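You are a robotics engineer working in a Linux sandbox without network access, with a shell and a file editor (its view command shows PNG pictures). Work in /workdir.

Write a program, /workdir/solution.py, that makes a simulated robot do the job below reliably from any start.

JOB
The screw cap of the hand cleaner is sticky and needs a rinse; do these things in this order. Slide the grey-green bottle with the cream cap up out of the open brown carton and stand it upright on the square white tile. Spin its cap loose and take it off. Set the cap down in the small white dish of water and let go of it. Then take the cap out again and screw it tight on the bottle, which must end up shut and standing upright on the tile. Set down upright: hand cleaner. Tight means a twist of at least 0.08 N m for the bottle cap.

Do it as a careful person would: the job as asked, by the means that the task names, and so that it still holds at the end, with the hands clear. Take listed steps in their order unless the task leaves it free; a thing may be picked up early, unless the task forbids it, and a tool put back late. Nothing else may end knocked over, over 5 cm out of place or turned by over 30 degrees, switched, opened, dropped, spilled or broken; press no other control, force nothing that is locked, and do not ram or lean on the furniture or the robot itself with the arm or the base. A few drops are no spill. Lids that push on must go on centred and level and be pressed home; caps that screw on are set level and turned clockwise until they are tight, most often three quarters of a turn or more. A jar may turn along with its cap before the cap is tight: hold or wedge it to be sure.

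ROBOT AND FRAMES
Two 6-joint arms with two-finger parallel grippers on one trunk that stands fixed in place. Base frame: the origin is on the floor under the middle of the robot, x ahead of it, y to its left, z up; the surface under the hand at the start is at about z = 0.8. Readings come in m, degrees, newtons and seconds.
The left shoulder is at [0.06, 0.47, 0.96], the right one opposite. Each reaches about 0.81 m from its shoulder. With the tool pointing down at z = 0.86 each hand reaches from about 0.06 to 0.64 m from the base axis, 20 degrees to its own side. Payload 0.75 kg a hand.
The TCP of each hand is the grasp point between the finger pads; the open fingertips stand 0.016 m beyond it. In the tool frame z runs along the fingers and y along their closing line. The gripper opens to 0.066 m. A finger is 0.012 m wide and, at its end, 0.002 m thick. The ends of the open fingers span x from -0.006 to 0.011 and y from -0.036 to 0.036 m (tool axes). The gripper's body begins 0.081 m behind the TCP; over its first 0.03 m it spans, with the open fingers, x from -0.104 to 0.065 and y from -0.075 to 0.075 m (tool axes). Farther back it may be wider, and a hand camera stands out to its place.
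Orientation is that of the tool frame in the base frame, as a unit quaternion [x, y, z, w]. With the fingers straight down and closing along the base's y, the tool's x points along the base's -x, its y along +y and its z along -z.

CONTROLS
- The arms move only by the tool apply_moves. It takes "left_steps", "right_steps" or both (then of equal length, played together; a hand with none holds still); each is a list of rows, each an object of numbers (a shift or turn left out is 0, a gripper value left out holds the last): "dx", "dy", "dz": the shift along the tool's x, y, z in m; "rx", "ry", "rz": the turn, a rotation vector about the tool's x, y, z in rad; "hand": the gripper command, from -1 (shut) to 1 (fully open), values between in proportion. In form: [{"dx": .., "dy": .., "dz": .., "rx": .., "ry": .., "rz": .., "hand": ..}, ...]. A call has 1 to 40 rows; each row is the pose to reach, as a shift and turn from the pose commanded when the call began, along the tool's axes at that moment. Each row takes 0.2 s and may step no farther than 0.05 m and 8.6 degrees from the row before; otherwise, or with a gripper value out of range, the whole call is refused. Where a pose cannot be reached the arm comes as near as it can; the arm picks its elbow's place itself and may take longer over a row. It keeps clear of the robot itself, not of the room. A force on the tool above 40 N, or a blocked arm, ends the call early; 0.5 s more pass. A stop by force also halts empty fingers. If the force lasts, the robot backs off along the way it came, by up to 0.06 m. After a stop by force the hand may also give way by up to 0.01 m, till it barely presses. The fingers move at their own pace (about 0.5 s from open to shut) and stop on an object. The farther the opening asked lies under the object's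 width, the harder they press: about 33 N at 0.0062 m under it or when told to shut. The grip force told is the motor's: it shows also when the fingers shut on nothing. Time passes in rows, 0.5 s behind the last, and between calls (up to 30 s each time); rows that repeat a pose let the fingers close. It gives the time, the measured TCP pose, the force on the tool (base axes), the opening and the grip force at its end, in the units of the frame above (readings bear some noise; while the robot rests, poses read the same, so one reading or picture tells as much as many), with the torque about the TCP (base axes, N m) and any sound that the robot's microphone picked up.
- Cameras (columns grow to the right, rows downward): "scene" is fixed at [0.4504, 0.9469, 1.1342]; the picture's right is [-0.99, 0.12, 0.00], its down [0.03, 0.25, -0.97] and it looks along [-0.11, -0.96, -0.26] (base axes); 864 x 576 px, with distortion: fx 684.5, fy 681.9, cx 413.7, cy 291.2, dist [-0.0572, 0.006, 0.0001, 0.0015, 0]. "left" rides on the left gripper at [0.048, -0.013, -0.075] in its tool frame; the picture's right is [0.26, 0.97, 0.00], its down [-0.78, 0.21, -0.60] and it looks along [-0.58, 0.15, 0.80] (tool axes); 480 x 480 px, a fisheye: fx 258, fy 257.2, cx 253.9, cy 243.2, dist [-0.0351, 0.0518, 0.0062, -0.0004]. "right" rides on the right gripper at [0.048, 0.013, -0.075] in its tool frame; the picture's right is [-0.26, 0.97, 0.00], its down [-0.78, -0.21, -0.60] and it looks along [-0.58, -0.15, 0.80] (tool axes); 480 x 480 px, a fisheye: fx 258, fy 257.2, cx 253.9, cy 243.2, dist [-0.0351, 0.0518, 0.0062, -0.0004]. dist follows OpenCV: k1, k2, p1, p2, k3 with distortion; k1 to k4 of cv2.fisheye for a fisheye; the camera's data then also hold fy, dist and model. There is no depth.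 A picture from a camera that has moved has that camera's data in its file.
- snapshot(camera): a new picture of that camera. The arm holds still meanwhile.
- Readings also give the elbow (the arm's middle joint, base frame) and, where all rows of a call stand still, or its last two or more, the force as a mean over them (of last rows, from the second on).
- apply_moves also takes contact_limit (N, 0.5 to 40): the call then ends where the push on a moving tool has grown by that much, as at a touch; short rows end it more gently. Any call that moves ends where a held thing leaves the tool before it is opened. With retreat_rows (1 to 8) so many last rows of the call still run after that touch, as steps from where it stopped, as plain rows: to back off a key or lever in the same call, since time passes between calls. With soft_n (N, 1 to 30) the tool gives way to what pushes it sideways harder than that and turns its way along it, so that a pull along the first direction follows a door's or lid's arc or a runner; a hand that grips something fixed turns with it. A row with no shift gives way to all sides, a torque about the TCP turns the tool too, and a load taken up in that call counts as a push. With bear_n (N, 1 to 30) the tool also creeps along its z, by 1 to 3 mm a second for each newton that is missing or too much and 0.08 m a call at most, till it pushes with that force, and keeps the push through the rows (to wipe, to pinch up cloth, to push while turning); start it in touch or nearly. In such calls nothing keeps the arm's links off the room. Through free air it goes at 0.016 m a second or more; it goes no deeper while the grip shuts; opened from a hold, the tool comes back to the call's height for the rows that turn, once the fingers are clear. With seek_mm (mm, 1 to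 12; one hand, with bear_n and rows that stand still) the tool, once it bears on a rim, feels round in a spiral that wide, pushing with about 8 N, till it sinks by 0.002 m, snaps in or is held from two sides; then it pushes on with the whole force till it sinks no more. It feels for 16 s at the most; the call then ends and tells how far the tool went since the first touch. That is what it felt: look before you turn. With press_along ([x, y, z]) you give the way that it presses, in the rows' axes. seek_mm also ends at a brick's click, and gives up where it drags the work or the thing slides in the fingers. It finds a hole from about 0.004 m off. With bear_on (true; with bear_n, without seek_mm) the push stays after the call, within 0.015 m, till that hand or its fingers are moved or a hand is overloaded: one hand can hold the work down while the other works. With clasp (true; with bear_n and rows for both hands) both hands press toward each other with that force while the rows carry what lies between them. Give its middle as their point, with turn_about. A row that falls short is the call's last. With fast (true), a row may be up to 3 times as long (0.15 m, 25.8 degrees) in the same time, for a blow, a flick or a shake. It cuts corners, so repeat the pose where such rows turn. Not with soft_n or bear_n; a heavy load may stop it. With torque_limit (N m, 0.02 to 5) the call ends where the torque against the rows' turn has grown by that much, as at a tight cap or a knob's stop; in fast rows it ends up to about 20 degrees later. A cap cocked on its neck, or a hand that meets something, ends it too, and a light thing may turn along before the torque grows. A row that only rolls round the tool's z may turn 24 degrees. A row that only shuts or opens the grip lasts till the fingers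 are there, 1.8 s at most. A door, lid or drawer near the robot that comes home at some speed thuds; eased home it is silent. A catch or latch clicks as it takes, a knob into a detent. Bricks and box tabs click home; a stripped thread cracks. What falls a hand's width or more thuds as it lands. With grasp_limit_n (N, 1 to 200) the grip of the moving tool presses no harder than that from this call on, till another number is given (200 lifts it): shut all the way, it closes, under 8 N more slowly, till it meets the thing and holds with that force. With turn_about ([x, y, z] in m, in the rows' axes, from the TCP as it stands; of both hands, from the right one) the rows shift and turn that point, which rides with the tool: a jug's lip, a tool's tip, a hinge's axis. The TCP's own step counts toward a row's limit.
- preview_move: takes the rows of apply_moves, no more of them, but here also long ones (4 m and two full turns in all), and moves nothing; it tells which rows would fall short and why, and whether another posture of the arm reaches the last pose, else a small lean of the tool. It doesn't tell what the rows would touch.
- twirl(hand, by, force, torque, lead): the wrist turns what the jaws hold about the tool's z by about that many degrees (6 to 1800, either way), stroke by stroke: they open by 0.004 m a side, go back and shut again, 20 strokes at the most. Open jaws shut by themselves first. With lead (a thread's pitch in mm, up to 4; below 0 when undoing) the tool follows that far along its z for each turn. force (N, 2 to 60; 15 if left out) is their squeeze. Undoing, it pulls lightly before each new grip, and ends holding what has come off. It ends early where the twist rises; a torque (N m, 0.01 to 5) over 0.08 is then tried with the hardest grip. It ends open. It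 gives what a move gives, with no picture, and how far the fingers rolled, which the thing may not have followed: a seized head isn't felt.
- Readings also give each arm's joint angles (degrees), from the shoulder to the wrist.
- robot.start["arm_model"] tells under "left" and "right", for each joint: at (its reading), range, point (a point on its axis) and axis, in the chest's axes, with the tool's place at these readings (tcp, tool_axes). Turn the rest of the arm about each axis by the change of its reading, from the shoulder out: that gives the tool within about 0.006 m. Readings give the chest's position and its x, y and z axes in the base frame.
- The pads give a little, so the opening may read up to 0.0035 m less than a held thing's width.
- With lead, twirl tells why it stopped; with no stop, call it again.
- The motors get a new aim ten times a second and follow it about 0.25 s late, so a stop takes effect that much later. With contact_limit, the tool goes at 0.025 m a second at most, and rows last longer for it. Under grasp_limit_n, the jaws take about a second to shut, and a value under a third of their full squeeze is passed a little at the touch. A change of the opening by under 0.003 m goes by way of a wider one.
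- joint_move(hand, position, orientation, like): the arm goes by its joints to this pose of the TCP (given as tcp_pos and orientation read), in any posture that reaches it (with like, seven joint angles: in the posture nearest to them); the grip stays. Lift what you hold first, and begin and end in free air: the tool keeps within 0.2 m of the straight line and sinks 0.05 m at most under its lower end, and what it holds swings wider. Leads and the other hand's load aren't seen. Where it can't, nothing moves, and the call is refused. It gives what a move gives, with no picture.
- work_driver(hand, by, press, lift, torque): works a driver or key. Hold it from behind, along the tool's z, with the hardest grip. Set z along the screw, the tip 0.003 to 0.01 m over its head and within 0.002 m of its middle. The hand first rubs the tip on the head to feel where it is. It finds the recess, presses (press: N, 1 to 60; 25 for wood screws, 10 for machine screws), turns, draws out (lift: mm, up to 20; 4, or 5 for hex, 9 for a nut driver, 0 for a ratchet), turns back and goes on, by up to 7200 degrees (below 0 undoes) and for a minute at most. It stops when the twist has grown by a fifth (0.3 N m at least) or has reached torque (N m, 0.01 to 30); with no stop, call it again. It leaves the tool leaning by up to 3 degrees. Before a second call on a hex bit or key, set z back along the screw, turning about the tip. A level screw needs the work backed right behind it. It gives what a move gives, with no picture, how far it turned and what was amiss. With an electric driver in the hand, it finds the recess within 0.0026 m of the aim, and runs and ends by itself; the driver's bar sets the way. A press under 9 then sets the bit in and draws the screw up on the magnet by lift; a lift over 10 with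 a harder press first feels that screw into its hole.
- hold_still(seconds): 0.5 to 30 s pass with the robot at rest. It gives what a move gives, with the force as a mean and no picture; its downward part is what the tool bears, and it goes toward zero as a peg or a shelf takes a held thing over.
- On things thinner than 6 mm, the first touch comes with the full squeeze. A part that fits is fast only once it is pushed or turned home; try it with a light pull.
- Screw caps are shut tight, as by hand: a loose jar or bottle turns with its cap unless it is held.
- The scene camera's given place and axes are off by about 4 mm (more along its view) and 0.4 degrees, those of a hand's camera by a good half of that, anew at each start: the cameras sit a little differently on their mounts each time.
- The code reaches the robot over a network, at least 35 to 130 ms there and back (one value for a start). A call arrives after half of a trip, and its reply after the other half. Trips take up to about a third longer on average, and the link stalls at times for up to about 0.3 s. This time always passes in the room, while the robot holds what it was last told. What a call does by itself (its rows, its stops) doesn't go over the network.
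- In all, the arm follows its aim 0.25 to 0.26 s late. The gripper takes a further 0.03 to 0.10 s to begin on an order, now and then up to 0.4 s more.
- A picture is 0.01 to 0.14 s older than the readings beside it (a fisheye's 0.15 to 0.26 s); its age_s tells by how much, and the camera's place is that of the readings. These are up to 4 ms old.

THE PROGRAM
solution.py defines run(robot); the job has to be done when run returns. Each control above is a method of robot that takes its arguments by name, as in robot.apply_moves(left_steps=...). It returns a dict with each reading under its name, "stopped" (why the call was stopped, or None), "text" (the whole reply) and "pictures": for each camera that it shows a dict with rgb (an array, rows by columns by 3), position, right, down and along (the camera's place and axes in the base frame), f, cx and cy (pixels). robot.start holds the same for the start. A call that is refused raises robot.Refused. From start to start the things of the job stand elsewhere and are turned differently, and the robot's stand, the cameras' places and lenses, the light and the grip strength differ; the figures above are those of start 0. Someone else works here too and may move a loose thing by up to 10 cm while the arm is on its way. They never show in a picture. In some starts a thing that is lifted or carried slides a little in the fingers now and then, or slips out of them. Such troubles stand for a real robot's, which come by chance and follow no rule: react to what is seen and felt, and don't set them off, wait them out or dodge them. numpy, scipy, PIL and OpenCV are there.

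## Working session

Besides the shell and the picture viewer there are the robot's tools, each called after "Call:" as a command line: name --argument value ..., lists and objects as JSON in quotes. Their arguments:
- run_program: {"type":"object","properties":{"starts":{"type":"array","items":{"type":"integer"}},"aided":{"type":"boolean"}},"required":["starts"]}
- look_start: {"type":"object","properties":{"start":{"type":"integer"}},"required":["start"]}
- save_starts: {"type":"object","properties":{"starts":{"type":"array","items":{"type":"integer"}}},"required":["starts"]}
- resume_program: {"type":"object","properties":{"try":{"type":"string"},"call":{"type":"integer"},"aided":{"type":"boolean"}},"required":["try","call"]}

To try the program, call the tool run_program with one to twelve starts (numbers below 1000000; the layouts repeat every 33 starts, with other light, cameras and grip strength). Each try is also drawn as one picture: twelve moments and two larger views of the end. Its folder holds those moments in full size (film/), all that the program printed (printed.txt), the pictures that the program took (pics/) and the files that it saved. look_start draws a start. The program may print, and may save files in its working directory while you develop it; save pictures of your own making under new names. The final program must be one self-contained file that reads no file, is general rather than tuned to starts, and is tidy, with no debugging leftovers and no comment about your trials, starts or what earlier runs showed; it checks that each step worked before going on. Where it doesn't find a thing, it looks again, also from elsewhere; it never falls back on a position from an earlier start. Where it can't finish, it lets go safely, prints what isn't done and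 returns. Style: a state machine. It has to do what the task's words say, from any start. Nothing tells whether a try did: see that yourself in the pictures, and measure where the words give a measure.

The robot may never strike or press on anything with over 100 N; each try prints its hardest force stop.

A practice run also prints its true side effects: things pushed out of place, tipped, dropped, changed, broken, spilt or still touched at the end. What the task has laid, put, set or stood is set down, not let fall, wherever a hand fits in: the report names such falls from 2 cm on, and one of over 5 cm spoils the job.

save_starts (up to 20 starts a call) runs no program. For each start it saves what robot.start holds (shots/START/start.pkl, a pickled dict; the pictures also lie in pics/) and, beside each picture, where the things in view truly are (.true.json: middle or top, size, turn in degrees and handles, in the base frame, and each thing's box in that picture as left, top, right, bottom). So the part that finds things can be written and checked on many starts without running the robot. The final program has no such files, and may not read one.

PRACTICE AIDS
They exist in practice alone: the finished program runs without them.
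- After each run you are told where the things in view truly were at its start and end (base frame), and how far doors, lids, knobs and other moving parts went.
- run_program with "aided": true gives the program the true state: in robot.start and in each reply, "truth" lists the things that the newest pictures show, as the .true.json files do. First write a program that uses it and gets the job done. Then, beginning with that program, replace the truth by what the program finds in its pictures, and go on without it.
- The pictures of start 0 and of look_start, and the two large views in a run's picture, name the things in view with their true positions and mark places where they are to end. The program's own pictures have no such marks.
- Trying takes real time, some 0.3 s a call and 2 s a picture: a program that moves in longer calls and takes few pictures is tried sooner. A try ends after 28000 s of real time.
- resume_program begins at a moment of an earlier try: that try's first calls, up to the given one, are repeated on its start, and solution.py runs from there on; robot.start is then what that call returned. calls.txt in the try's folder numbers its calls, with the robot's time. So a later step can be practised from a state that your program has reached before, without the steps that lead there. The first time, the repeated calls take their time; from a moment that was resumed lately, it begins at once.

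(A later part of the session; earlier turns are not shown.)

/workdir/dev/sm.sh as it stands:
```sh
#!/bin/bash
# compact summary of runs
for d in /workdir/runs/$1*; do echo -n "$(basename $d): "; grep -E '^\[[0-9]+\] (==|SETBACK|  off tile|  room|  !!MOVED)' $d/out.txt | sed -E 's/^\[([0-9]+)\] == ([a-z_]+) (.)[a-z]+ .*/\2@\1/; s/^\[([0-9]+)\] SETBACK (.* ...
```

Call:
run_program --starts '[12,15,17,20,23,24,25,26,28,29,31,32]' --aided true

```text
start 12: the program ran to its end; ended at 416 s after 250 calls; force stops 0; side effects: none; picture: runs/027_start12/film.png
truly, at the start (base frame, m): hand cleaner bottle middle [0.495, -0.112, 0.869], turned 66.0 degrees; baking tile top [0.418, 0.074, 0.805], turned 168.0 degrees; bottle cap middle [0.495, -0.112, 0.936], turned 66.0 degrees; mixing dish top [0.439, 0.288, 0.804], turned 79.0 degrees; baking tile middle [0.418, 0.074, 0.803], turned 168.0 degrees; open carton middle [0.5, -0.12, 0.842], turned 90.0 degrees; mixing dish middle [0.439, 0.288, 0.813], turned 79.0 degrees
truly, at the end (base frame, m): hand cleaner bottle middle [0.396, 0.092, 0.871], turned -42.0 degrees; baking tile top [0.418, 0.074, 0.805], turned 168.0 degrees; bottle cap middle [0.396, 0.092, 0.938], turned -8.0 degrees; mixing dish top [0.439, 0.288, 0.804], turned 79.0 degrees; mixing dish middle [0.439, 0.288, 0.813], turned 79.0 degrees; open carton middle [0.5, -0.12, 0.842], turned 90.0 degrees; baking tile middle [0.418, 0.074, 0.803], turned 168.0 degrees
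The cap is rinsed and tight, and the bottle stands on the tile.

start 15: the program ran to its end; ended at 393 s after 224 calls; force stops 0; side effects: none; picture: runs/027_start15/film.png
truly, at the start (base frame, m): hand cleaner bottle middle [0.495, -0.062, 0.869], turned 66.0 degrees; baking tile top [0.484, 0.129, 0.805], turned 86.0 degrees; bottle cap middle [0.495, -0.062, 0.936], turned 66.0 degrees; mixing dish top [0.404, 0.281, 0.804], turned 8.0 degrees; open carton middle [0.5, -0.07, 0.842], turned 90.0 degrees; mixing dish middle [0.404, 0.281, 0.813], turned 8.0 degrees; baking tile middle [0.484, 0.129, 0.803], turned 86.0 degrees
truly, at the end (base frame, m): hand cleaner bottle middle [0.466, 0.137, 0.871], turned -23.0 degrees; baking tile top [0.484, 0.129, 0.805], turned 86.0 degrees; bottle cap middle [0.466, 0.137, 0.938], turned 91.0 degrees; mixing dish top [0.404, 0.281, 0.804], turned 8.0 degrees; mixing dish middle [0.404, 0.281, 0.813], turned 8.0 degrees; open carton middle [0.5, -0.07, 0.842], turned 90.0 degrees; third left small parts cabinet drawer middle [0.65, 0.43, 0.902], slid to 0.0 (shut 0.0, open 0.125); baking tile middle [0.484, 0.129, 0.803], turned 86.0 degrees
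truly, parts that move: third left small parts cabinet drawer slides from 0 (shut) to 125 (open) mm: 0 at the start, 0 to 0 on the way, 0 at the end
The cap is rinsed and tight, and the bottle stands on the tile.

start 17: the program ran to its end; ended at 392 s after 227 calls; force stops 0; side effects: none; picture: runs/027_start17/film.png
truly, at the start (base frame, m): hand cleaner bottle middle [0.495, -0.062, 0.869], turned 66.0 degrees; baking tile top [0.367, 0.13, 0.805], turned -16.0 degrees; bottle cap middle [0.495, -0.062, 0.936], turned 66.0 degrees; mixing dish top [0.476, 0.313, 0.804], turned 122.0 degrees; open carton middle [0.5, -0.07, 0.842], turned 90.0 degrees; baking tile middle [0.367, 0.13, 0.803], turned -16.0 degrees; mixing dish middle [0.476, 0.313, 0.813], turned 122.0 degrees
truly, at the end (base frame, m): hand cleaner bottle middle [0.356, 0.146, 0.871], turned 37.0 degrees; baking tile top [0.367, 0.13, 0.805], turned -16.0 degrees; bottle cap middle [0.356, 0.146, 0.938], turned -159.0 degrees; mixing dish top [0.476, 0.313, 0.804], turned 122.0 degrees; mixing dish middle [0.476, 0.313, 0.813], turned 122.0 degrees; baking tile middle [0.367, 0.13, 0.803], turned -16.0 degrees; open carton middle [0.5, -0.07, 0.842], turned 90.0 degrees
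The cap is rinsed and tight, and the bottle stands on the tile.

start 20: the program ran to its end; ended at 417 s after 245 calls; force stops 0; side effects: none; picture: runs/027_start20/film.png
truly, at the start (base frame, m): hand cleaner bottle middle [0.495, -0.062, 0.869], turned 66.0 degrees; baking tile top [0.465, 0.123, 0.805], turned -87.0 degrees; bottle cap middle [0.495, -0.062, 0.936], turned 66.0 degrees; mixing dish top [0.465, 0.415, 0.804], turned 44.0 degrees; baking tile middle [0.465, 0.123, 0.803], turned -87.0 degrees; mixing dish middle [0.465, 0.415, 0.813], turned 44.0 degrees; open carton middle [0.5, -0.07, 0.842], turned 90.0 degrees
truly, at the end (base frame, m): hand cleaner bottle middle [0.434, 0.143, 0.871], turned -27.0 degrees; baking tile top [0.465, 0.123, 0.805], turned -87.0 degrees; bottle cap middle [0.434, 0.142, 0.938], turned 10.0 degrees; mixing dish top [0.463, 0.414, 0.804], turned 45.0 degrees; mixing dish middle [0.463, 0.414, 0.813], turned 45.0 degrees; open carton middle [0.5, -0.07, 0.842], turned 90.0 degrees; baking tile middle [0.465, 0.123, 0.803], turned -87.0 degrees
The cap is rinsed and tight, and the bottle stands on the tile.

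start 23: the program ran to its end; ended at 443 s after 257 calls; force stops 0; side effects: none; picture: runs/027_start23/film.png
truly, at the start (base frame, m): hand cleaner bottle middle [0.545, -0.062, 0.869], turned 66.0 degrees; baking tile top [0.503, 0.116, 0.805], turned -103.0 degrees; bottle cap middle [0.545, -0.062, 0.936], turned 66.0 degrees; mixing dish top [0.508, 0.254, 0.804], turned 0.0 degrees; baking tile middle [0.503, 0.116, 0.803], turned -103.0 degrees; mixing dish middle [0.508, 0.254, 0.813], turned 0.0 degrees; open carton middle [0.55, -0.07, 0.842], turned 90.0 degrees
truly, at the end (base frame, m): hand cleaner bottle middle [0.503, 0.119, 0.871], turned -2.0 degrees; baking tile top [0.503, 0.116, 0.805], turned -103.0 degrees; bottle cap middle [0.503, 0.119, 0.938], turned 117.0 degrees; mixing dish top [0.508, 0.254, 0.804], turned 0.0 degrees; mixing dish middle [0.508, 0.254, 0.813], turned 0.0 degrees; open carton middle [0.55, -0.07, 0.842], turned 90.0 degrees; baking tile middle [0.503, 0.116, 0.803], turned -103.0 degrees
The cap is rinsed and tight, and the bottle stands on the tile.

start 24: the program ran to its end; ended at 419 s after 243 calls; force stops 0; side effects: none; picture: runs/027_start24/film.png
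truly, at the start (base frame, m): hand cleaner bottle middle [0.495, -0.062, 0.869], turned 66.0 degrees; baking tile top [0.516, 0.171, 0.805], turned -6.0 degrees; bottle cap middle [0.495, -0.062, 0.936], turned 66.0 degrees; mixing dish top [0.423, 0.373, 0.804], turned 50.0 degrees; baking tile middle [0.516, 0.171, 0.803], turned -6.0 degrees; mixing dish middle [0.423, 0.373, 0.813], turned 50.0 degrees; open carton middle [0.5, -0.07, 0.842], turned 90.0 degrees
truly, at the end (base frame, m): hand cleaner bottle middle [0.494, 0.16, 0.871], turned -96.0 degrees; baking tile top [0.516, 0.171, 0.805], turned -6.0 degrees; bottle cap middle [0.494, 0.16, 0.938], turned -47.0 degrees; mixing dish top [0.423, 0.373, 0.804], turned 50.0 degrees; mixing dish middle [0.423, 0.373, 0.813], turned 50.0 degrees; open carton middle [0.5, -0.07, 0.842], turned 90.0 degrees; baking tile middle [0.516, 0.171, 0.803], turned -6.0 degrees
The cap is rinsed and tight, and the bottle stands on the tile.

start 25: the program ran to its end; ended at 388 s after 227 calls; force stops 0; side effects: none; picture: runs/027_start25/film.png
truly, at the start (base frame, m): hand cleaner bottle middle [0.495, -0.012, 0.869], turned 66.0 degrees; baking tile top [0.403, 0.193, 0.805], turned 179.0 degrees; bottle cap middle [0.495, -0.012, 0.936], turned 66.0 degrees; mixing dish top [0.521, 0.344, 0.804], turned 76.0 degrees; open carton middle [0.5, -0.02, 0.842], turned 90.0 degrees; baking tile middle [0.403, 0.193, 0.803], turned 179.0 degrees; mixing dish middle [0.521, 0.344, 0.813], turned 76.0 degrees; clay mould pack middle [0.724, -0.142, 0.824], turned -43.0 degrees
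truly, at the end (base frame, m): hand cleaner bottle middle [0.385, 0.2, 0.871], turned -42.0 degrees; baking tile top [0.402, 0.193, 0.805], turned 178.0 degrees; bottle cap middle [0.385, 0.2, 0.938], turned 72.0 degrees; mixing dish top [0.521, 0.344, 0.804], turned 76.0 degrees; top left small parts cabinet drawer middle [0.65, 0.48, 1.048], slid to 0.0 (shut 0.0, open 0.125); baking tile middle [0.402, 0.193, 0.803], turned 178.0 degrees; mixing dish middle [0.521, 0.344, 0.813], turned 76.0 degrees; second left small parts cabinet drawer middle [0.65, 0.48, 0.975], slid to 0.0 (shut 0.0, open 0.125); top second small parts cabinet drawer middle [0.65, 0.577, 1.048], slid to 0.0 (shut 0.0, open 0.125); open carton middle [0.5, -0.02, 0.842], turned 90.0 degrees
truly, parts that move: top left small parts cabinet drawer slides from 0 (shut) to 125 (open) mm: 0 at the start, 0 to 0 on the way, 0 at the end; second left small parts cabinet drawer slides from 0 (shut) to 125 (open) mm: 0 at the start, 0 to 0 on the way, 0 at the end; top second small parts cabinet drawer slides from 0 (shut) to 125 (open) mm: 0 at the start, 0 to 0 on the way, 0 at the end
The cap is rinsed and tight, and the bottle stands on the tile.

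start 26: the program ran to its end; ended at 422 s after 235 calls; force stops 0; side effects: none; picture: runs/027_start26/film.png
truly, at the start (base frame, m): hand cleaner bottle middle [0.495, -0.062, 0.869], turned 66.0 degrees; baking tile top [0.403, 0.126, 0.805], turned -73.0 degrees; bottle cap middle [0.495, -0.062, 0.936], turned 66.0 degrees; mixing dish top [0.434, 0.319, 0.804], turned -149.0 degrees; baking tile middle [0.403, 0.126, 0.803], turned -73.0 degrees; mixing dish middle [0.434, 0.319, 0.813], turned -149.0 degrees; open carton middle [0.5, -0.07, 0.842], turned 90.0 degrees
truly, at the end (base frame, m): hand cleaner bottle middle [0.394, 0.123, 0.871], turned -27.0 degrees; baking tile top [0.403, 0.126, 0.805], turned -74.0 degrees; bottle cap middle [0.394, 0.123, 0.938], turned 76.0 degrees; mixing dish top [0.434, 0.319, 0.804], turned -150.0 degrees; mixing dish middle [0.434, 0.319, 0.813], turned -150.0 degrees; open carton middle [0.5, -0.07, 0.842], turned 90.0 degrees; baking tile middle [0.403, 0.126, 0.803], turned -74.0 degrees
The cap is rinsed and tight, and the bottle stands on the tile.

start 28: the program ran to its end; ended at 410 s after 226 calls; force stops 0; side effects: none; picture: runs/027_start28/film.png
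truly, at the start (base frame, m): hand cleaner bottle middle [0.495, -0.062, 0.869], turned 66.0 degrees; baking tile top [0.478, 0.116, 0.805], turned 162.0 degrees; bottle cap middle [0.495, -0.062, 0.936], turned 66.0 degrees; mixing dish top [0.492, 0.285, 0.804], turned 168.0 degrees; mixing dish middle [0.492, 0.285, 0.813], turned 168.0 degrees; baking tile middle [0.478, 0.116, 0.803], turned 162.0 degrees; top left small parts cabinet drawer middle [0.65, 0.43, 1.048], slid to 0.0 (shut 0.0, open 0.125); second left small parts cabinet drawer middle [0.65, 0.43, 0.975], slid to 0.0 (shut 0.0, open 0.125); open carton middle [0.5, -0.07, 0.842], turned 90.0 degrees; third left small parts cabinet drawer middle [0.65, 0.43, 0.902], slid to 0.0 (shut 0.0, open 0.125); bottom left small parts cabinet drawer middle [0.65, 0.43, 0.829], slid to 0.0 (shut 0.0, open 0.125); top second small parts cabinet drawer middle [0.65, 0.527, 1.048], slid to 0.0 (shut 0.0, open 0.125); second second small parts cabinet drawer middle [0.65, 0.527, 0.975], slid to 0.0 (shut 0.0, open 0.125)
truly, at the end (base frame, m): hand cleaner bottle middle [0.465, 0.141, 0.871], turned -31.0 degrees; baking tile top [0.478, 0.116, 0.805], turned 162.0 degrees; bottle cap middle [0.465, 0.141, 0.938], turned 91.0 degrees; mixing dish top [0.493, 0.285, 0.804], turned 168.0 degrees; top left small parts cabinet drawer middle [0.65, 0.43, 1.048], slid to 0.0 (shut 0.0, open 0.125); second left small parts cabinet drawer middle [0.65, 0.43, 0.975], slid to 0.0 (shut 0.0, open 0.125); mixing dish middle [0.493, 0.285, 0.813], turned 168.0 degrees; top second small parts cabinet drawer middle [0.65, 0.527, 1.048], slid to 0.0 (shut 0.0, open 0.125); open carton middle [0.5, -0.07, 0.842], turned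 90.0 degrees; second second small parts cabinet drawer middle [0.65, 0.527, 0.975], slid to 0.0 (shut 0.0, open 0.125); third left small parts cabinet drawer middle [0.65, 0.43, 0.902], slid to 0.0 (shut 0.0, open 0.125); baking tile middle [0.478, 0.116, 0.803], turned 162.0 degrees; top third small parts cabinet drawer middle [0.65, 0.624, 1.048], slid to 0.0 (shut 0.0, open 0.125)
truly, parts that move: top left small parts cabinet drawer slides from 0 (shut) to 125 (open) mm: 0 at the start, 0 to 0 on the way, 0 at the end; second left small parts cabinet drawer slides from 0 (shut) to 125 (open) mm: 0 at the start, 0 to 0 on the way, 0 at the end; third left small parts cabinet drawer slides from 0 (shut) to 125 (open) mm: 0 at the start, 0 to 0 on the way, 0 at the end; bottom left small parts cabinet drawer slides from 0 (shut) to 125 (open) mm: 0 at the start, 0 to 0 on the way, 0 at the end; top second small parts cabinet drawer slides from 0 (shut) to 125 (open) mm: 0 at the start, 0 to 0 on the way, 0 at the end; second second small parts cabinet drawer slides from 0 (shut) to 125 (open) mm: 0 at the start, 0 to 0 on the way, 0 at the end; top third small parts cabinet drawer slides from 0 (shut) to 125 (open) mm: 0 at the start, 0 to 0 on the way, 0 at the end; third second small parts cabinet drawer slides from 0 (shut) to 125 (open) mm: 0 at the start, 0 to 0 on the way, 0 at the end
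The cap is rinsed and tight, and the bottle stands on the tile.

start 29: the program ran to its end; ended at 448 s after 275 calls; force stops 0; side effects: none; picture: runs/027_start29/film.png
truly, at the start (base frame, m): hand cleaner bottle middle [0.495, -0.062, 0.869], turned 66.0 degrees; baking tile top [0.436, 0.123, 0.805], turned 132.0 degrees; bottle cap middle [0.495, -0.062, 0.936], turned 66.0 degrees; mixing dish top [0.474, 0.306, 0.804], turned -57.0 degrees; baking tile middle [0.436, 0.123, 0.803], turned 132.0 degrees; mixing dish middle [0.474, 0.306, 0.813], turned -57.0 degrees; open carton middle [0.5, -0.07, 0.842], turned 90.0 degrees; top left small parts cabinet drawer middle [0.65, 0.43, 1.048], slid to 0.0 (shut 0.0, open 0.125); second left small parts cabinet drawer middle [0.65, 0.43, 0.975], slid to 0.0 (shut 0.0, open 0.125); marbled clay charm middle [0.649, 0.43, 0.96], turned 180.0 degrees
truly, at the end (base frame, m): hand cleaner bottle middle [0.448, 0.132, 0.871], turned 110.0 degrees; baking tile top [0.436, 0.123, 0.805], turned 132.0 degrees; bottle cap middle [0.448, 0.132, 0.938], turned 150.0 degrees; mixing dish top [0.474, 0.306, 0.804], turned -57.0 degrees; top left small parts cabinet drawer middle [0.65, 0.43, 1.048], slid to 0.0 (shut 0.0, open 0.125); mixing dish middle [0.474, 0.306, 0.813], turned -57.0 degrees; second left small parts cabinet drawer middle [0.65, 0.43, 0.975], slid to 0.0 (shut 0.0, open 0.125); marbled clay charm middle [0.649, 0.43, 0.96], turned 180.0 degrees; open carton middle [0.5, -0.07, 0.842], turned 90.0 degrees; baking tile middle [0.436, 0.123, 0.803], turned 132.0 degrees
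truly, parts that move: top left small parts cabinet drawer slides from 0 (shut) to 125 (open) mm: 0 at the start, 0 to 0 on the way, 0 at the end; second left small parts cabinet drawer slides from 0 (shut) to 125 (open) mm: 0 at the start, 0 to 0 on the way, 0 at the end
The cap is rinsed and tight, and the bottle stands on the tile.

start 31: the program ran to its end; ended at 464 s after 278 calls; force stops 0; side effects: none; picture: runs/027_start31/film.png
truly, at the start (base frame, m): hand cleaner bottle middle [0.495, -0.012, 0.869], turned 66.0 degrees; baking tile top [0.539, 0.207, 0.805], turned -153.0 degrees; bottle cap middle [0.495, -0.012, 0.936], turned 66.0 degrees; mixing dish top [0.363, 0.325, 0.804], turned -5.0 degrees; mixing dish middle [0.363, 0.325, 0.813], turned -5.0 degrees; open carton middle [0.5, -0.02, 0.842], turned 90.0 degrees; baking tile middle [0.539, 0.207, 0.803], turned -153.0 degrees; top left small parts cabinet drawer middle [0.65, 0.48, 1.048], slid to 0.0 (shut 0.0, open 0.125); second left small parts cabinet drawer middle [0.65, 0.48, 0.975], slid to 0.0 (shut 0.0, open 0.125); third left small parts cabinet drawer middle [0.65, 0.48, 0.902], slid to 0.0 (shut 0.0, open 0.125); clay mould pack middle [0.724, -0.142, 0.824], turned -43.0 degrees
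truly, at the end (base frame, m): hand cleaner bottle middle [0.541, 0.207, 0.871], turned -177.0 degrees; baking tile top [0.54, 0.207, 0.805], turned -153.0 degrees; bottle cap middle [0.541, 0.207, 0.938], turned -52.0 degrees; mixing dish top [0.363, 0.323, 0.804], turned -5.0 degrees; mixing dish middle [0.363, 0.323, 0.813], turned -5.0 degrees; top left small parts cabinet drawer middle [0.65, 0.48, 1.048], slid to 0.0 (shut 0.0, open 0.125); second left small parts cabinet drawer middle [0.65, 0.48, 0.975], slid to 0.0 (shut 0.0, open 0.125); top second small parts cabinet drawer middle [0.65, 0.577, 1.048], slid to 0.0 (shut 0.0, open 0.125); open carton middle [0.5, -0.02, 0.842], turned 90.0 degrees; baking tile middle [0.54, 0.207, 0.803], turned -153.0 degrees; third left small parts cabinet drawer middle [0.65, 0.48, 0.902], slid to 0.0 (shut 0.0, open 0.125); second second small parts cabinet drawer middle [0.65, 0.577, 0.975], slid to 0.0 (shut 0.0, open 0.125)
truly, parts that move: top left small parts cabinet drawer slides from 0 (shut) to 125 (open) mm: 0 at the start, 0 to 0 on the way, 0 at the end; second left small parts cabinet drawer slides from 0 (shut) to 125 (open) mm: 0 at the start, 0 to 0 on the way, 0 at the end; third left small parts cabinet drawer slides from 0 (shut) to 125 (open) mm: 0 at the start, 0 to 0 on the way, 0 at the end; top second small parts cabinet drawer slides from 0 (shut) to 125 (open) mm: 0 at the start, 0 to 0 on the way, 0 at the end; second second small parts cabinet drawer slides from 0 (shut) to 125 (open) mm: 0 at the start, 0 to 0 on the way, 0 at the end; bottom left small parts cabinet drawer slides from 0 (shut) to 125 (open) mm: 0 at the start, 0 to 0 on the way, 0 at the end; third second small parts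 cabinet drawer slides from 0 (shut) to 125 (open) mm: 0 at the start, 0 to 0 on the way, 0 at the end; bottom second small parts cabinet drawer slides from 0 (shut) to 125 (open) mm: 0 at the start, 0 to 0 on the way, 0 at the end
The cap is rinsed and tight, and the bottle stands on the tile.

start 32: the program ran to its end; ended at 387 s after 215 calls; force stops 0; side effects: none; picture: runs/027_start32/film.png
truly, at the start (base frame, m): hand cleaner bottle middle [0.495, -0.062, 0.869], turned 66.0 degrees; baking tile top [0.458, 0.118, 0.805], turned 154.0 degrees; bottle cap middle [0.495, -0.062, 0.936], turned 66.0 degrees; mixing dish top [0.423, 0.325, 0.804], turned -100.0 degrees; mixing dish middle [0.423, 0.325, 0.813], turned -100.0 degrees; baking tile middle [0.458, 0.118, 0.803], turned 154.0 degrees; open carton middle [0.5, -0.07, 0.842], turned 90.0 degrees; third left small parts cabinet drawer middle [0.65, 0.43, 0.902], slid to 0.0 (shut 0.0, open 0.125); bottom left small parts cabinet drawer middle [0.65, 0.43, 0.829], slid to 0.0 (shut 0.0, open 0.125)
truly, at the end (base frame, m): hand cleaner bottle middle [0.446, 0.128, 0.871], turned -50.0 degrees; baking tile top [0.458, 0.118, 0.805], turned 154.0 degrees; bottle cap middle [0.446, 0.128, 0.938], turned 21.0 degrees; mixing dish top [0.423, 0.325, 0.804], turned -100.0 degrees; mixing dish middle [0.423, 0.325, 0.813], turned -100.0 degrees; open carton middle [0.5, -0.07, 0.842], turned 90.0 degrees; third left small parts cabinet drawer middle [0.65, 0.43, 0.902], slid to 0.0 (shut 0.0, open 0.125); baking tile middle [0.458, 0.118, 0.803], turned 154.0 degrees
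truly, parts that move: third left small parts cabinet drawer slides from 0 (shut) to 125 (open) mm: 0 at the start, 0 to 0 on the way, 0 at the end; bottom left small parts cabinet drawer slides from 0 (shut) to 125 (open) mm: 0 at the start, 0 to 0 on the way, 0 at the end
The cap is rinsed and tight, and the bottle stands on the tile.
```

```bash
cd /workdir/dev; ./sm.sh 027 | sed -E 's/ (pickB|liftB|standB|faceB|find_dish|dipC|fetchC)@[0-9]+//g' | cut -c1-330
```

```text
027_start12:  survey@0 (168:166 [ 77. -186.]) survey@30 (20:21 [-17. 21.]) unscrew@42 liftC@105 room(0, 0)30 seatC@143 spin_down@174 tighten@224 survey@248 (24:25 [-22. 18.]) 
027_start15:  survey@0 (193:190 [ 11. -191.]) survey@29 (9:9 [-9. 7.]) unscrew@40 liftC@97 room(0, 0)30 seatC@138 spin_down@154 tighten@199 survey@222 (18:19 [-18. 8.]) 
027_start17:  survey@0 (179:176 [ 128. -192.]) survey@34 (10:11 [-3. 12.]) unscrew@45 liftC@118 room(0, 0)30 seatC@159 spin_down@175 tighten@211 survey@225 (13:15 [-11. 16.]) 
027_start20:  survey@0 (190:186 [ 30. -185.]) survey@43 (26:26 [-27. 13.]) unscrew@55 liftC@112 room(-45, 4)27 seatC@153 spin_down@166 tighten@211 survey@243 (29:30 [-31. 20.]) 
027_start23:  survey@0 (170:164 [ 42. -178.]) survey@32 (28:30 [-28. 13.]) unscrew@44 liftC@104 room(-20, 0)29 seatC@145 spin_down@161 tighten@210 survey@230 (42:46 [-45. 10.]) survey@255 (2:3 [0. 3.]) 
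027_start24:  survey@0 (235:234 [ -21. -233.]) survey@32 (9:8 [-8. -7.]) unscrew@44 liftC@95 room(-5, 0)29 seatC@139 spin_down@163 tighten@224 survey@241 (19:21 [-22. -11.]) 
027_start25:  survey@0 (214:203 [ 92. -205.]) survey@30 (3:3 [-3. -2.]) unscrew@41 liftC@98 room(20, 0)29 seatC@139 spin_down@153 tighten@198 survey@225 (17:17 [-17. 7.]) 
027_start26:  survey@0 (210:207 [ 92. -188.]) survey@31 (4:3 [-2. -4.]) unscrew@43 liftC@109 room(0, 0)30 seatC@147 spin_down@161 tighten@203 survey@233 (9:9 [-9. -3.]) 
027_start28:  survey@0 (166:164 [ 17. -178.]) survey@31 (26:27 [-21. 22.]) unscrew@43 liftC@98 room(0, 0)30 seatC@145 spin_down@159 tighten@202 survey@224 (19:20 [-13. 25.]) 
027_start29:  survey@0 (166:177 [ 59. -185.]) survey@34 (3:2 [3. 0.]) unscrew@46 liftC@132 room(0, 0)30 seatC@179 spin_down@195 tighten@248 survey@273 (14:15 [12. 9.]) 
027_start31:  survey@0 (172:175 [ -44. -219.]) survey@32 (30:32 [-40. 9.]) unscrew@43 liftC@103 room(25, 0)29 seatC@143 spin_down@171 tighten@223 survey@251 (39:41 [-35. 28.]) survey@276 (2:1 [1. 0.]) 
027_start32:  survey@0 (148:146 [ 37. -180.]) survey@29 (10:12 [-10. 6.]) unscrew@41 liftC@91 room(0, 0)30 seatC@135 spin_down@147 tighten@194 survey@213 (14:15 [-12. 10.]) 
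```

Call:
run_program --starts '[33,100,334,1000,2026,3314,5002,9921,20053,66027,330030,700001]' --aided false

```text
start 33: the program ran to its end; ended at 384 s after 213 calls; force stops 0; side effects: none; picture: runs/028_start33/film.png
truly, at the start (base frame, m): hand cleaner bottle middle [0.495, -0.012, 0.869], turned 66.0 degrees; baking tile top [0.411, 0.249, 0.805], turned 98.0 degrees; bottle cap middle [0.495, -0.012, 0.936], turned 66.0 degrees; mixing dish top [0.513, 0.398, 0.804], turned -135.0 degrees; baking tile middle [0.411, 0.249, 0.803], turned 98.0 degrees; mixing dish middle [0.513, 0.398, 0.813], turned -135.0 degrees; top left small parts cabinet drawer middle [0.65, 0.48, 1.048], slid to 0.0 (shut 0.0, open 0.125); second left small parts cabinet drawer middle [0.65, 0.48, 0.975], slid to 0.0 (shut 0.0, open 0.125); marbled clay charm middle [0.649, 0.48, 0.96], turned -180.0 degrees; third left small parts cabinet drawer middle [0.65, 0.48, 0.902], slid to 0.0 (shut 0.0, open 0.125); marbled clay charm middle [0.649, 0.48, 0.887], turned 140.0 degrees; open carton middle [0.5, -0.02, 0.842], turned 90.0 degrees; bottom left small parts cabinet drawer middle [0.65, 0.48, 0.829], slid to 0.0 (shut 0.0, open 0.125); spool of waxed cord middle [0.648, 0.48, 0.824], turned 90.0 degrees
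truly, at the end (base frame, m): hand cleaner bottle middle [0.401, 0.251, 0.871], turned -15.0 degrees; baking tile top [0.411, 0.249, 0.805], turned 98.0 degrees; bottle cap middle [0.401, 0.251, 0.938], turned 110.0 degrees; mixing dish top [0.512, 0.399, 0.804], turned -135.0 degrees; baking tile middle [0.411, 0.249, 0.803], turned 98.0 degrees; top left small parts cabinet drawer middle [0.65, 0.48, 1.048], slid to 0.0 (shut 0.0, open 0.125); mixing dish middle [0.512, 0.399, 0.813], turned -135.0 degrees; second left small parts cabinet drawer middle [0.65, 0.48, 0.975], slid to 0.0 (shut 0.0, open 0.125); marbled clay charm middle [0.649, 0.48, 0.96], turned -180.0 degrees; open carton middle [0.5, -0.02, 0.842], turned 90.0 degrees; third left small parts cabinet drawer middle [0.65, 0.48, 0.902], slid to 0.0 (shut 0.0, open 0.125); marbled clay charm middle [0.649, 0.48, 0.887], turned 140.0 degrees
truly, parts that move: top left small parts cabinet drawer slides from 0 (shut) to 125 (open) mm: 0 at the start, 0 to 0 on the way, 0 at the end; second left small parts cabinet drawer slides from 0 (shut) to 125 (open) mm: 0 at the start, 0 to 0 on the way, 0 at the end; third left small parts cabinet drawer slides from 0 (shut) to 125 (open) mm: 0 at the start, 0 to 0 on the way, 0 at the end; bottom left small parts cabinet drawer slides from 0 (shut) to 125 (open) mm: 0 at the start, 0 to 0 on the way, 0 at the end; bottom second small parts cabinet drawer slides from 0 (shut) to 125 (open) mm: 0 at the start, 0 to 0 on the way, 0 at the end
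The cap is rinsed and tight, and the bottle stands on the tile.

start 100: the program ran to its end; ended at 483 s after 288 calls; force stops 0; side effects: none; picture: runs/028_start100/film.png
truly, at the start (base frame, m): hand cleaner bottle middle [0.495, -0.112, 0.869], turned 66.0 degrees; baking tile top [0.421, 0.102, 0.805], turned -132.0 degrees; bottle cap middle [0.495, -0.112, 0.936], turned 66.0 degrees; mixing dish top [0.507, 0.289, 0.804], turned -39.0 degrees; baking tile middle [0.421, 0.102, 0.803], turned -132.0 degrees; open carton middle [0.5, -0.12, 0.842], turned 90.0 degrees; mixing dish middle [0.507, 0.289, 0.813], turned -39.0 degrees; second left small parts cabinet drawer middle [0.65, 0.38, 0.975], slid to 0.0 (shut 0.0, open 0.125); third left small parts cabinet drawer middle [0.65, 0.38, 0.902], slid to 0.0 (shut 0.0, open 0.125)
truly, at the end (base frame, m): hand cleaner bottle middle [0.408, 0.117, 0.871], turned -114.0 degrees; baking tile top [0.421, 0.102, 0.805], turned -132.0 degrees; bottle cap middle [0.408, 0.117, 0.938], turned -86.0 degrees; mixing dish top [0.504, 0.289, 0.804], turned -41.0 degrees; second left small parts cabinet drawer middle [0.65, 0.38, 0.975], slid to 0.0 (shut 0.0, open 0.125); mixing dish middle [0.504, 0.289, 0.813], turned -41.0 degrees; open carton middle [0.5, -0.12, 0.842], turned 90.0 degrees; third left small parts cabinet drawer middle [0.65, 0.38, 0.902], slid to 0.0 (shut 0.0, open 0.125); baking tile middle [0.421, 0.102, 0.803], turned -132.0 degrees
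truly, parts that move: second left small parts cabinet drawer slides from 0 (shut) to 125 (open) mm: 0 at the start, 0 to 0 on the way, 0 at the end; third left small parts cabinet drawer slides from 0 (shut) to 125 (open) mm: 0 at the start, 0 to 0 on the way, 0 at the end; bottom left small parts cabinet drawer slides from 0 (shut) to 125 (open) mm: 0 at the start, 0 to 0 on the way, 0 at the end
Setback: the bottle slipped out of the fingers.
Setback: the bottle slipped out of the fingers.
The cap is rinsed and tight, and the bottle stands on the tile.

start 334: the program ran to its end; ended at 431 s after 248 calls; force stops 0; side effects: none; picture: runs/028_start334/film.png
truly, at the start (base frame, m): hand cleaner bottle middle [0.495, -0.112, 0.869], turned 66.0 degrees; baking tile top [0.487, 0.075, 0.805], turned 12.0 degrees; bottle cap middle [0.495, -0.112, 0.936], turned 66.0 degrees; mixing dish top [0.46, 0.246, 0.804], turned 79.0 degrees; open carton middle [0.5, -0.12, 0.842], turned 90.0 degrees; mixing dish middle [0.46, 0.246, 0.813], turned 79.0 degrees; baking tile middle [0.487, 0.075, 0.803], turned 12.0 degrees
truly, at the end (base frame, m): hand cleaner bottle middle [0.486, 0.075, 0.871], turned -18.0 degrees; baking tile top [0.487, 0.075, 0.805], turned 12.0 degrees; bottle cap middle [0.486, 0.075, 0.938], turned 27.0 degrees; mixing dish top [0.461, 0.245, 0.804], turned 80.0 degrees; second left small parts cabinet drawer middle [0.65, 0.38, 0.975], slid to 0.0 (shut 0.0, open 0.125); mixing dish middle [0.461, 0.245, 0.813], turned 80.0 degrees; marbled clay charm middle [0.649, 0.38, 0.96], turned 180.0 degrees; third left small parts cabinet drawer middle [0.65, 0.38, 0.902], slid to 0.0 (shut 0.0, open 0.125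); open carton middle [0.5, -0.12, 0.842], turned 90.0 degrees; marbled clay charm middle [0.649, 0.38, 0.887], turned 140.0 degrees
truly, parts that move: second left small parts cabinet drawer slides from 0 (shut) to 125 (open) mm: 0 at the start, 0 to 0 on the way, 0 at the end; third left small parts cabinet drawer slides from 0 (shut) to 125 (open) mm: 0 at the start, 0 to 0 on the way, 0 at the end
The cap is rinsed and tight, and the bottle stands on the tile.

start 1000: the program ran to its end; ended at 494 s after 302 calls; force stops 0; side effects: none; picture: runs/028_start1000/film.png
truly, at the start (base frame, m): hand cleaner bottle middle [0.545, -0.062, 0.869], turned 66.0 degrees; baking tile top [0.593, 0.14, 0.805], turned 111.0 degrees; bottle cap middle [0.545, -0.062, 0.936], turned 66.0 degrees; mixing dish top [0.571, 0.351, 0.804], turned 167.0 degrees; open carton middle [0.55, -0.07, 0.842], turned 90.0 degrees; baking tile middle [0.593, 0.14, 0.803], turned 111.0 degrees; mixing dish middle [0.571, 0.351, 0.813], turned 167.0 degrees
truly, at the end (base frame, m): hand cleaner bottle middle [0.59, 0.137, 0.871], turned -87.0 degrees; baking tile top [0.593, 0.14, 0.805], turned 111.0 degrees; bottle cap middle [0.59, 0.137, 0.938], turned -2.0 degrees; mixing dish top [0.562, 0.349, 0.804], turned 159.0 degrees; top left small parts cabinet drawer middle [0.7, 0.43, 1.048], slid to 0.0 (shut 0.0, open 0.125); mixing dish middle [0.562, 0.349, 0.813], turned 159.0 degrees; second left small parts cabinet drawer middle [0.7, 0.43, 0.975], slid to 0.0 (shut 0.0, open 0.125); marbled clay charm middle [0.699, 0.43, 0.96], turned 180.0 degrees; open carton middle [0.55, -0.07, 0.842], turned 90.0 degrees
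truly, parts that move: top left small parts cabinet drawer slides from 0 (shut) to 125 (open) mm: 0 at the start, 0 to 0 on the way, 0 at the end; second left small parts cabinet drawer slides from 0 (shut) to 125 (open) mm: 0 at the start, 0 to 0 on the way, 0 at the end; third left small parts cabinet drawer slides from 0 (shut) to 125 (open) mm: 0 at the start, 0 to 0 on the way, 0 at the end; bottom left small parts cabinet drawer slides from 0 (shut) to 125 (open) mm: 0 at the start, 0 to 0 on the way, 0 at the end; third second small parts cabinet drawer slides from 0 (shut) to 125 (open) mm: 0 at the start, 0 to 0 on the way, 0 at the end; bottom second small parts cabinet drawer slides from 0 (shut) to 125 (open) mm: 0 at the start, 0 to 0 on the way, 0 at the end
The cap is rinsed and tight, and the bottle stands on the tile.

start 2026: the program ran to its end; ended at 521 s after 318 calls; force stops 0; side effects: none; picture: runs/028_start2026/film.png
truly, at the start (base frame, m): hand cleaner bottle middle [0.545, -0.112, 0.869], turned 66.0 degrees; baking tile top [0.512, 0.056, 0.805], turned -87.0 degrees; bottle cap middle [0.545, -0.112, 0.936], turned 66.0 degrees; mixing dish top [0.408, 0.232, 0.804], turned 19.0 degrees; mixing dish middle [0.408, 0.232, 0.813], turned 19.0 degrees; baking tile middle [0.512, 0.056, 0.803], turned -87.0 degrees; open carton middle [0.55, -0.12, 0.842], turned 90.0 degrees
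truly, at the end (base frame, m): hand cleaner bottle middle [0.515, 0.059, 0.871], turned -77.0 degrees; baking tile top [0.512, 0.056, 0.805], turned -87.0 degrees; bottle cap middle [0.515, 0.059, 0.938], turned 33.0 degrees; mixing dish top [0.408, 0.232, 0.804], turned 19.0 degrees; mixing dish middle [0.408, 0.232, 0.813], turned 19.0 degrees; open carton middle [0.55, -0.12, 0.842], turned 90.0 degrees
The cap is rinsed and tight, and the bottle stands on the tile.

start 3314: the program ran to its end; ended at 448 s after 260 calls; force stops 0; side effects: none; picture: runs/028_start3314/film.png
truly, at the start (base frame, m): hand cleaner bottle middle [0.495, -0.062, 0.869], turned 66.0 degrees; baking tile top [0.519, 0.12, 0.805], turned -111.0 degrees; bottle cap middle [0.495, -0.062, 0.936], turned 66.0 degrees; mixing dish top [0.539, 0.329, 0.804], turned 118.0 degrees; open carton middle [0.5, -0.07, 0.842], turned 90.0 degrees; baking tile middle [0.519, 0.12, 0.803], turned -111.0 degrees; mixing dish middle [0.539, 0.329, 0.813], turned 118.0 degrees; top left small parts cabinet drawer middle [0.65, 0.43, 1.048], slid to 0.0 (shut 0.0, open 0.125)
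truly, at the end (base frame, m): hand cleaner bottle middle [0.501, 0.159, 0.871], turned -13.0 degrees; baking tile top [0.519, 0.12, 0.805], turned -111.0 degrees; bottle cap middle [0.501, 0.159, 0.938], turned 118.0 degrees; mixing dish top [0.541, 0.33, 0.804], turned 121.0 degrees; top left small parts cabinet drawer middle [0.65, 0.43, 1.048], slid to 0.0 (shut 0.0, open 0.125); second left small parts cabinet drawer middle [0.65, 0.43, 0.975], slid to 0.0 (shut 0.0, open 0.125); marbled clay charm middle [0.649, 0.43, 0.96], turned -180.0 degrees; open carton middle [0.5, -0.07, 0.842], turned 90.0 degrees; mixing dish middle [0.541, 0.33, 0.813], turned 121.0 degrees; third left small parts cabinet drawer middle [0.65, 0.43, 0.902], slid to 0.0 (shut 0.0, open 0.125); marbled clay charm middle [0.649, 0.43, 0.887], turned 140.0 degrees
truly, parts that move: top left small parts cabinet drawer slides from 0 (shut) to 125 (open) mm: 0 at the start, 0 to 0 on the way, 0 at the end; second left small parts cabinet drawer slides from 0 (shut) to 125 (open) mm: 0 at the start, 0 to 0 on the way, 0 at the end; third left small parts cabinet drawer slides from 0 (shut) to 125 (open) mm: 0 at the start, 0 to 0 on the way, 0 at the end; bottom left small parts cabinet drawer slides from 0 (shut) to 125 (open) mm: 0 at the start, 0 to 0 on the way, 0 at the end; bottom second small parts cabinet drawer slides from 0 (shut) to 125 (open) mm: 0 at the start, 0 to 0 on the way, 0 at the end
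The cap is rinsed and tight, and the bottle stands on the tile.

start 5002: the program ran to its end; ended at 486 s after 283 calls; force stops 1, the hardest at 40 N; side effects: none; picture: runs/028_start5002/film.png
truly, at the start (base frame, m): hand cleaner bottle middle [0.495, -0.062, 0.869], turned 66.0 degrees; baking tile top [0.494, 0.103, 0.805], turned 171.0 degrees; bottle cap middle [0.495, -0.062, 0.936], turned 66.0 degrees; mixing dish top [0.495, 0.41, 0.804], turned 8.0 degrees; baking tile middle [0.494, 0.103, 0.803], turned 171.0 degrees; open carton middle [0.5, -0.07, 0.842], turned 90.0 degrees; mixing dish middle [0.495, 0.41, 0.813], turned 8.0 degrees; top left small parts cabinet drawer middle [0.65, 0.43, 1.048], slid to 0.0 (shut 0.0, open 0.125); second left small parts cabinet drawer middle [0.65, 0.43, 0.975], slid to 0.0 (shut 0.0, open 0.125)
truly, at the end (base frame, m): hand cleaner bottle middle [0.485, 0.138, 0.871], turned -36.0 degrees; baking tile top [0.494, 0.103, 0.805], turned 171.0 degrees; bottle cap middle [0.485, 0.138, 0.938], turned 174.0 degrees; mixing dish top [0.498, 0.407, 0.804], turned 9.0 degrees; top left small parts cabinet drawer middle [0.65, 0.43, 1.048], slid to 0.0 (shut 0.0, open 0.125); second left small parts cabinet drawer middle [0.65, 0.43, 0.975], slid to 0.0 (shut 0.0, open 0.125); mixing dish middle [0.498, 0.407, 0.813], turned 9.0 degrees; open carton middle [0.5, -0.07, 0.842], turned 90.0 degrees; third left small parts cabinet drawer middle [0.65, 0.43, 0.902], slid to 0.0 (shut 0.0, open 0.125)
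truly, parts that move: top left small parts cabinet drawer slides from 0 (shut) to 125 (open) mm: 0 at the start, 0 to 0 on the way, 0 at the end; second left small parts cabinet drawer slides from 0 (shut) to 125 (open) mm: 0 at the start, 0 to 0 on the way, 0 at the end; third left small parts cabinet drawer slides from 0 (shut) to 125 (open) mm: 0 at the start, 0 to 0 on the way, 0 at the end; bottom left small parts cabinet drawer slides from 0 (shut) to 125 (open) mm: 0 at the start, 0 to 0 on the way, 0 at the end; bottom second small parts cabinet drawer slides from 0 (shut) to 125 (open) mm: 0 at the start, 0 to 0 on the way, 0 at the end
Setback: the arm was stopped.
The cap is rinsed and tight, and the bottle stands on the tile.

start 9921: the program ran to its end; ended at 506 s after 301 calls; force stops 0; side effects: none; picture: runs/028_start9921/film.png
truly, at the start (base frame, m): hand cleaner bottle middle [0.545, -0.062, 0.869], turned 66.0 degrees; baking tile top [0.576, 0.106, 0.805], turned 176.0 degrees; bottle cap middle [0.545, -0.062, 0.936], turned 66.0 degrees; mixing dish top [0.407, 0.275, 0.804], turned 93.0 degrees; mixing dish middle [0.407, 0.275, 0.813], turned 93.0 degrees; open carton middle [0.55, -0.07, 0.842], turned 90.0 degrees; baking tile middle [0.576, 0.106, 0.803], turned 176.0 degrees
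truly, at the end (base frame, m): hand cleaner bottle middle [0.574, 0.103, 0.871], turned -70.0 degrees; baking tile top [0.576, 0.106, 0.805], turned 176.0 degrees; bottle cap middle [0.574, 0.103, 0.938], turned 42.0 degrees; mixing dish top [0.407, 0.275, 0.804], turned 93.0 degrees; mixing dish middle [0.407, 0.275, 0.813], turned 93.0 degrees; open carton middle [0.55, -0.07, 0.842], turned 90.0 degrees
The cap is rinsed and tight, and the bottle stands on the tile.

start 20053: the program ran to its end; ended at 466 s after 274 calls; force stops 0; side effects: none; picture: runs/028_start20053/film.png
truly, at the start (base frame, m): hand cleaner bottle middle [0.545, -0.112, 0.869], turned 66.0 degrees; baking tile top [0.485, 0.046, 0.805], turned 175.0 degrees; bottle cap middle [0.545, -0.112, 0.936], turned 66.0 degrees; mixing dish top [0.595, 0.235, 0.804], turned -114.0 degrees; baking tile middle [0.485, 0.046, 0.803], turned 175.0 degrees; open carton middle [0.55, -0.12, 0.842], turned 90.0 degrees; mixing dish middle [0.595, 0.235, 0.813], turned -114.0 degrees; top left small parts cabinet drawer middle [0.7, 0.38, 1.048], slid to 0.0 (shut 0.0, open 0.125)
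truly, at the end (base frame, m): hand cleaner bottle middle [0.483, 0.049, 0.871], turned -93.0 degrees; baking tile top [0.485, 0.046, 0.805], turned 175.0 degrees; bottle cap middle [0.483, 0.049, 0.938], turned -54.0 degrees; mixing dish top [0.595, 0.235, 0.804], turned -115.0 degrees; top left small parts cabinet drawer middle [0.7, 0.38, 1.048], slid to 0.0 (shut 0.0, open 0.125); second left small parts cabinet drawer middle [0.7, 0.38, 0.975], slid to 0.0 (shut 0.0, open 0.125); marbled clay charm middle [0.699, 0.38, 0.96], turned 180.0 degrees; open carton middle [0.55, -0.12, 0.842], turned 90.0 degrees; mixing dish middle [0.595, 0.235, 0.813], turned -115.0 degrees
truly, parts that move: top left small parts cabinet drawer slides from 0 (shut) to 125 (open) mm: 0 at the start, 0 to 0 on the way, 0 at the end; second left small parts cabinet drawer slides from 0 (shut) to 125 (open) mm: 0 at the start, 0 to 0 on the way, 0 at the end; third left small parts cabinet drawer slides from 0 (shut) to 125 (open) mm: 0 at the start, 0 to 0 on the way, 0 at the end; bottom left small parts cabinet drawer slides from 0 (shut) to 125 (open) mm: 0 at the start, 0 to 0 on the way, 0 at the end
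Setback: the arm was stopped.
The cap is rinsed and tight, and the bottle stands on the tile.

start 66027: the program ran to its end; ended at 453 s after 257 calls; force stops 0; side effects: none; picture: runs/028_start66027/film.png
truly, at the start (base frame, m): hand cleaner bottle middle [0.545, -0.062, 0.869], turned 66.0 degrees; baking tile top [0.589, 0.208, 0.805], turned 28.0 degrees; bottle cap middle [0.545, -0.062, 0.936], turned 66.0 degrees; mixing dish top [0.412, 0.232, 0.804], turned 47.0 degrees; mixing dish middle [0.412, 0.232, 0.813], turned 47.0 degrees; baking tile middle [0.589, 0.208, 0.803], turned 28.0 degrees; open carton middle [0.55, -0.07, 0.842], turned 90.0 degrees
truly, at the end (base frame, m): hand cleaner bottle middle [0.59, 0.208, 0.871], turned -120.0 degrees; baking tile top [0.589, 0.208, 0.805], turned 28.0 degrees; bottle cap middle [0.59, 0.208, 0.938], turned -2.0 degrees; mixing dish top [0.412, 0.232, 0.804], turned 48.0 degrees; mixing dish middle [0.412, 0.232, 0.813], turned 48.0 degrees; open carton middle [0.55, -0.07, 0.842], turned 90.0 degrees
The cap is rinsed and tight, and the bottle stands on the tile.

start 330030: the program ran to its end; ended at 496 s after 286 calls; force stops 0; side effects: none; picture: runs/028_start330030/film.png
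truly, at the start (base frame, m): hand cleaner bottle middle [0.545, -0.062, 0.869], turned 66.0 degrees; baking tile top [0.457, 0.126, 0.805], turned -176.0 degrees; bottle cap middle [0.545, -0.062, 0.936], turned 66.0 degrees; mixing dish top [0.553, 0.417, 0.804], turned -108.0 degrees; baking tile middle [0.457, 0.126, 0.803], turned -176.0 degrees; open carton middle [0.55, -0.07, 0.842], turned 90.0 degrees
truly, at the end (base frame, m): hand cleaner bottle middle [0.46, 0.131, 0.871], turned -57.0 degrees; baking tile top [0.457, 0.126, 0.805], turned -176.0 degrees; bottle cap middle [0.46, 0.131, 0.938], turned -21.0 degrees; mixing dish top [0.562, 0.413, 0.804], turned -106.0 degrees; mixing dish middle [0.562, 0.413, 0.813], turned -106.0 degrees; baking tile middle [0.457, 0.126, 0.803], turned -176.0 degrees
Setback: the arm was stopped.
The cap is rinsed and tight, and the bottle stands on the tile.

start 700001: the program ran to its end; ended at 453 s after 272 calls; force stops 0; side effects: none; picture: runs/028_start700001/film.png
truly, at the start (base frame, m): hand cleaner bottle middle [0.495, -0.062, 0.869], turned 66.0 degrees; baking tile top [0.374, 0.108, 0.805], turned 180.0 degrees; bottle cap middle [0.495, -0.062, 0.936], turned 66.0 degrees; mixing dish top [0.543, 0.208, 0.804], turned 22.0 degrees; baking tile middle [0.374, 0.108, 0.803], turned 180.0 degrees; open carton middle [0.5, -0.07, 0.842], turned 90.0 degrees; mixing dish middle [0.543, 0.208, 0.813], turned 22.0 degrees; top left small parts cabinet drawer middle [0.65, 0.43, 1.048], slid to 0.0 (shut 0.0, open 0.125); second left small parts cabinet drawer middle [0.65, 0.43, 0.975], slid to 0.0 (shut 0.0, open 0.125)
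truly, at the end (base frame, m): hand cleaner bottle middle [0.362, 0.097, 0.871], turned -47.0 degrees; baking tile top [0.374, 0.108, 0.805], turned 180.0 degrees; bottle cap middle [0.362, 0.097, 0.938], turned 80.0 degrees; mixing dish top [0.543, 0.208, 0.804], turned 22.0 degrees; top left small parts cabinet drawer middle [0.65, 0.43, 1.048], slid to 0.0 (shut 0.0, open 0.125); second left small parts cabinet drawer middle [0.65, 0.43, 0.975], slid to 0.0 (shut 0.0, open 0.125); third left small parts cabinet drawer middle [0.65, 0.43, 0.902], slid to 0.0 (shut 0.0, open 0.125); baking tile middle [0.374, 0.108, 0.803], turned 180.0 degrees; open carton middle [0.5, -0.07, 0.842], turned 90.0 degrees; mixing dish middle [0.543, 0.208, 0.813], turned 22.0 degrees
truly, parts that move: top left small parts cabinet drawer slides from 0 (shut) to 125 (open) mm: 0 at the start, 0 to 0 on the way, 0 at the end; second left small parts cabinet drawer slides from 0 (shut) to 125 (open) mm: 0 at the start, 0 to 0 on the way, 0 at the end; third left small parts cabinet drawer slides from 0 (shut) to 125 (open) mm: 0 at the start, 0 to 0 on the way, 0 at the end; bottom left small parts cabinet drawer slides from 0 (shut) to 125 (open) mm: 0 at the start, 0 to 0 on the way, 0 at the end
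The cap is rinsed and tight, and the bottle stands on the tile.
```

```bash
cd /workdir/dev; ./sm.sh 028 | sed -E 's/ (pickB|liftB|standB|faceB|find_dish|dipC|fetchC)@[0-9]+//g; s/:None//g' | cut -c1-400
```

```text
028_start100:  survey@0 (194) **the bottle slipped out of the fingers @19** recover@21 survey@24 (194) **the bottle slipped out of the fingers @42** recover@44 survey@47 (194) survey@84 (14) unscrew@96 liftC@148 room(-90, 0)28 seatC@196 spin_down@221 tighten@270 survey@286 (19) 
028_start1000:  survey@0 (171) survey@32 (35) unscrew@41 liftC@124 room(90, 8)10 seatC@172 spin_down@187 tighten@235 survey@274 (46) survey@300 (4) 
028_start20053:  survey@0 (156) **the arm was stopped @18** recover@20 survey@21 (148) survey@50 (26) unscrew@62 liftC@110 room(45, 4)27 seatC@151 spin_down@165 tighten@227 survey@244 (42) survey@272 (2) 
028_start2026:  survey@0 (174) survey@30 (31) unscrew@42 liftC@112 room(15, 0)29 seatC@155 spin_down@189 tighten@256 survey@286 (41) survey@316 (1) 
028_start33:  survey@0 (273) survey@32 (8) unscrew@44 liftC@100 room(-110, 0)18 seatC@144 spin_down@160 tighten@197 survey@211 (9) 
028_start330030:  survey@0 (196) **the arm was stopped @18** recover@20 survey@21 (214) survey@54 (31) unscrew@65 liftC@110 room(-140, 12)16 seatC@164 spin_down@187 tighten@235 survey@259 (38) survey@284 (3) 
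028_start3314:  survey@0 (183) survey@33 (25) unscrew@45 liftC@112 room(-95, 12)11 seatC@155 spin_down@175 tighten@221 survey@258 (30) 
028_start334:  survey@0 (183) survey@32 (26) unscrew@44 liftC@95 room(0, 0)30 seatC@135 spin_down@149 tighten@205 survey@221 (39) survey@246 (2) 
028_start5002:  survey@0 (168) survey@39 (23) unscrew@51 liftC@113 room(-135, 12)23 seatC@161 spin_down@190 **the arm was stopped @195** recover@197 survey@200 (25) spin_down@212 tighten@255 survey@281 (31) 
028_start66027:  survey@0 (214) survey@31 (34) unscrew@41 liftC@94 room(-10, 0)29 seatC@136 spin_down@152 tighten@203 survey@229 (41) survey@255 (2) 
028_start700001:  survey@0 (171) survey@33 (13) unscrew@44 liftC@106 room(0, 0)30 seatC@155 spin_down@205 tighten@256 survey@270 (12) 
028_start9921:  survey@0 (181) survey@34 (26) unscrew@45 liftC@121 room(0, 0)26 seatC@167 spin_down@183 tighten@253 survey@272 (48) survey@299 (5) 
```

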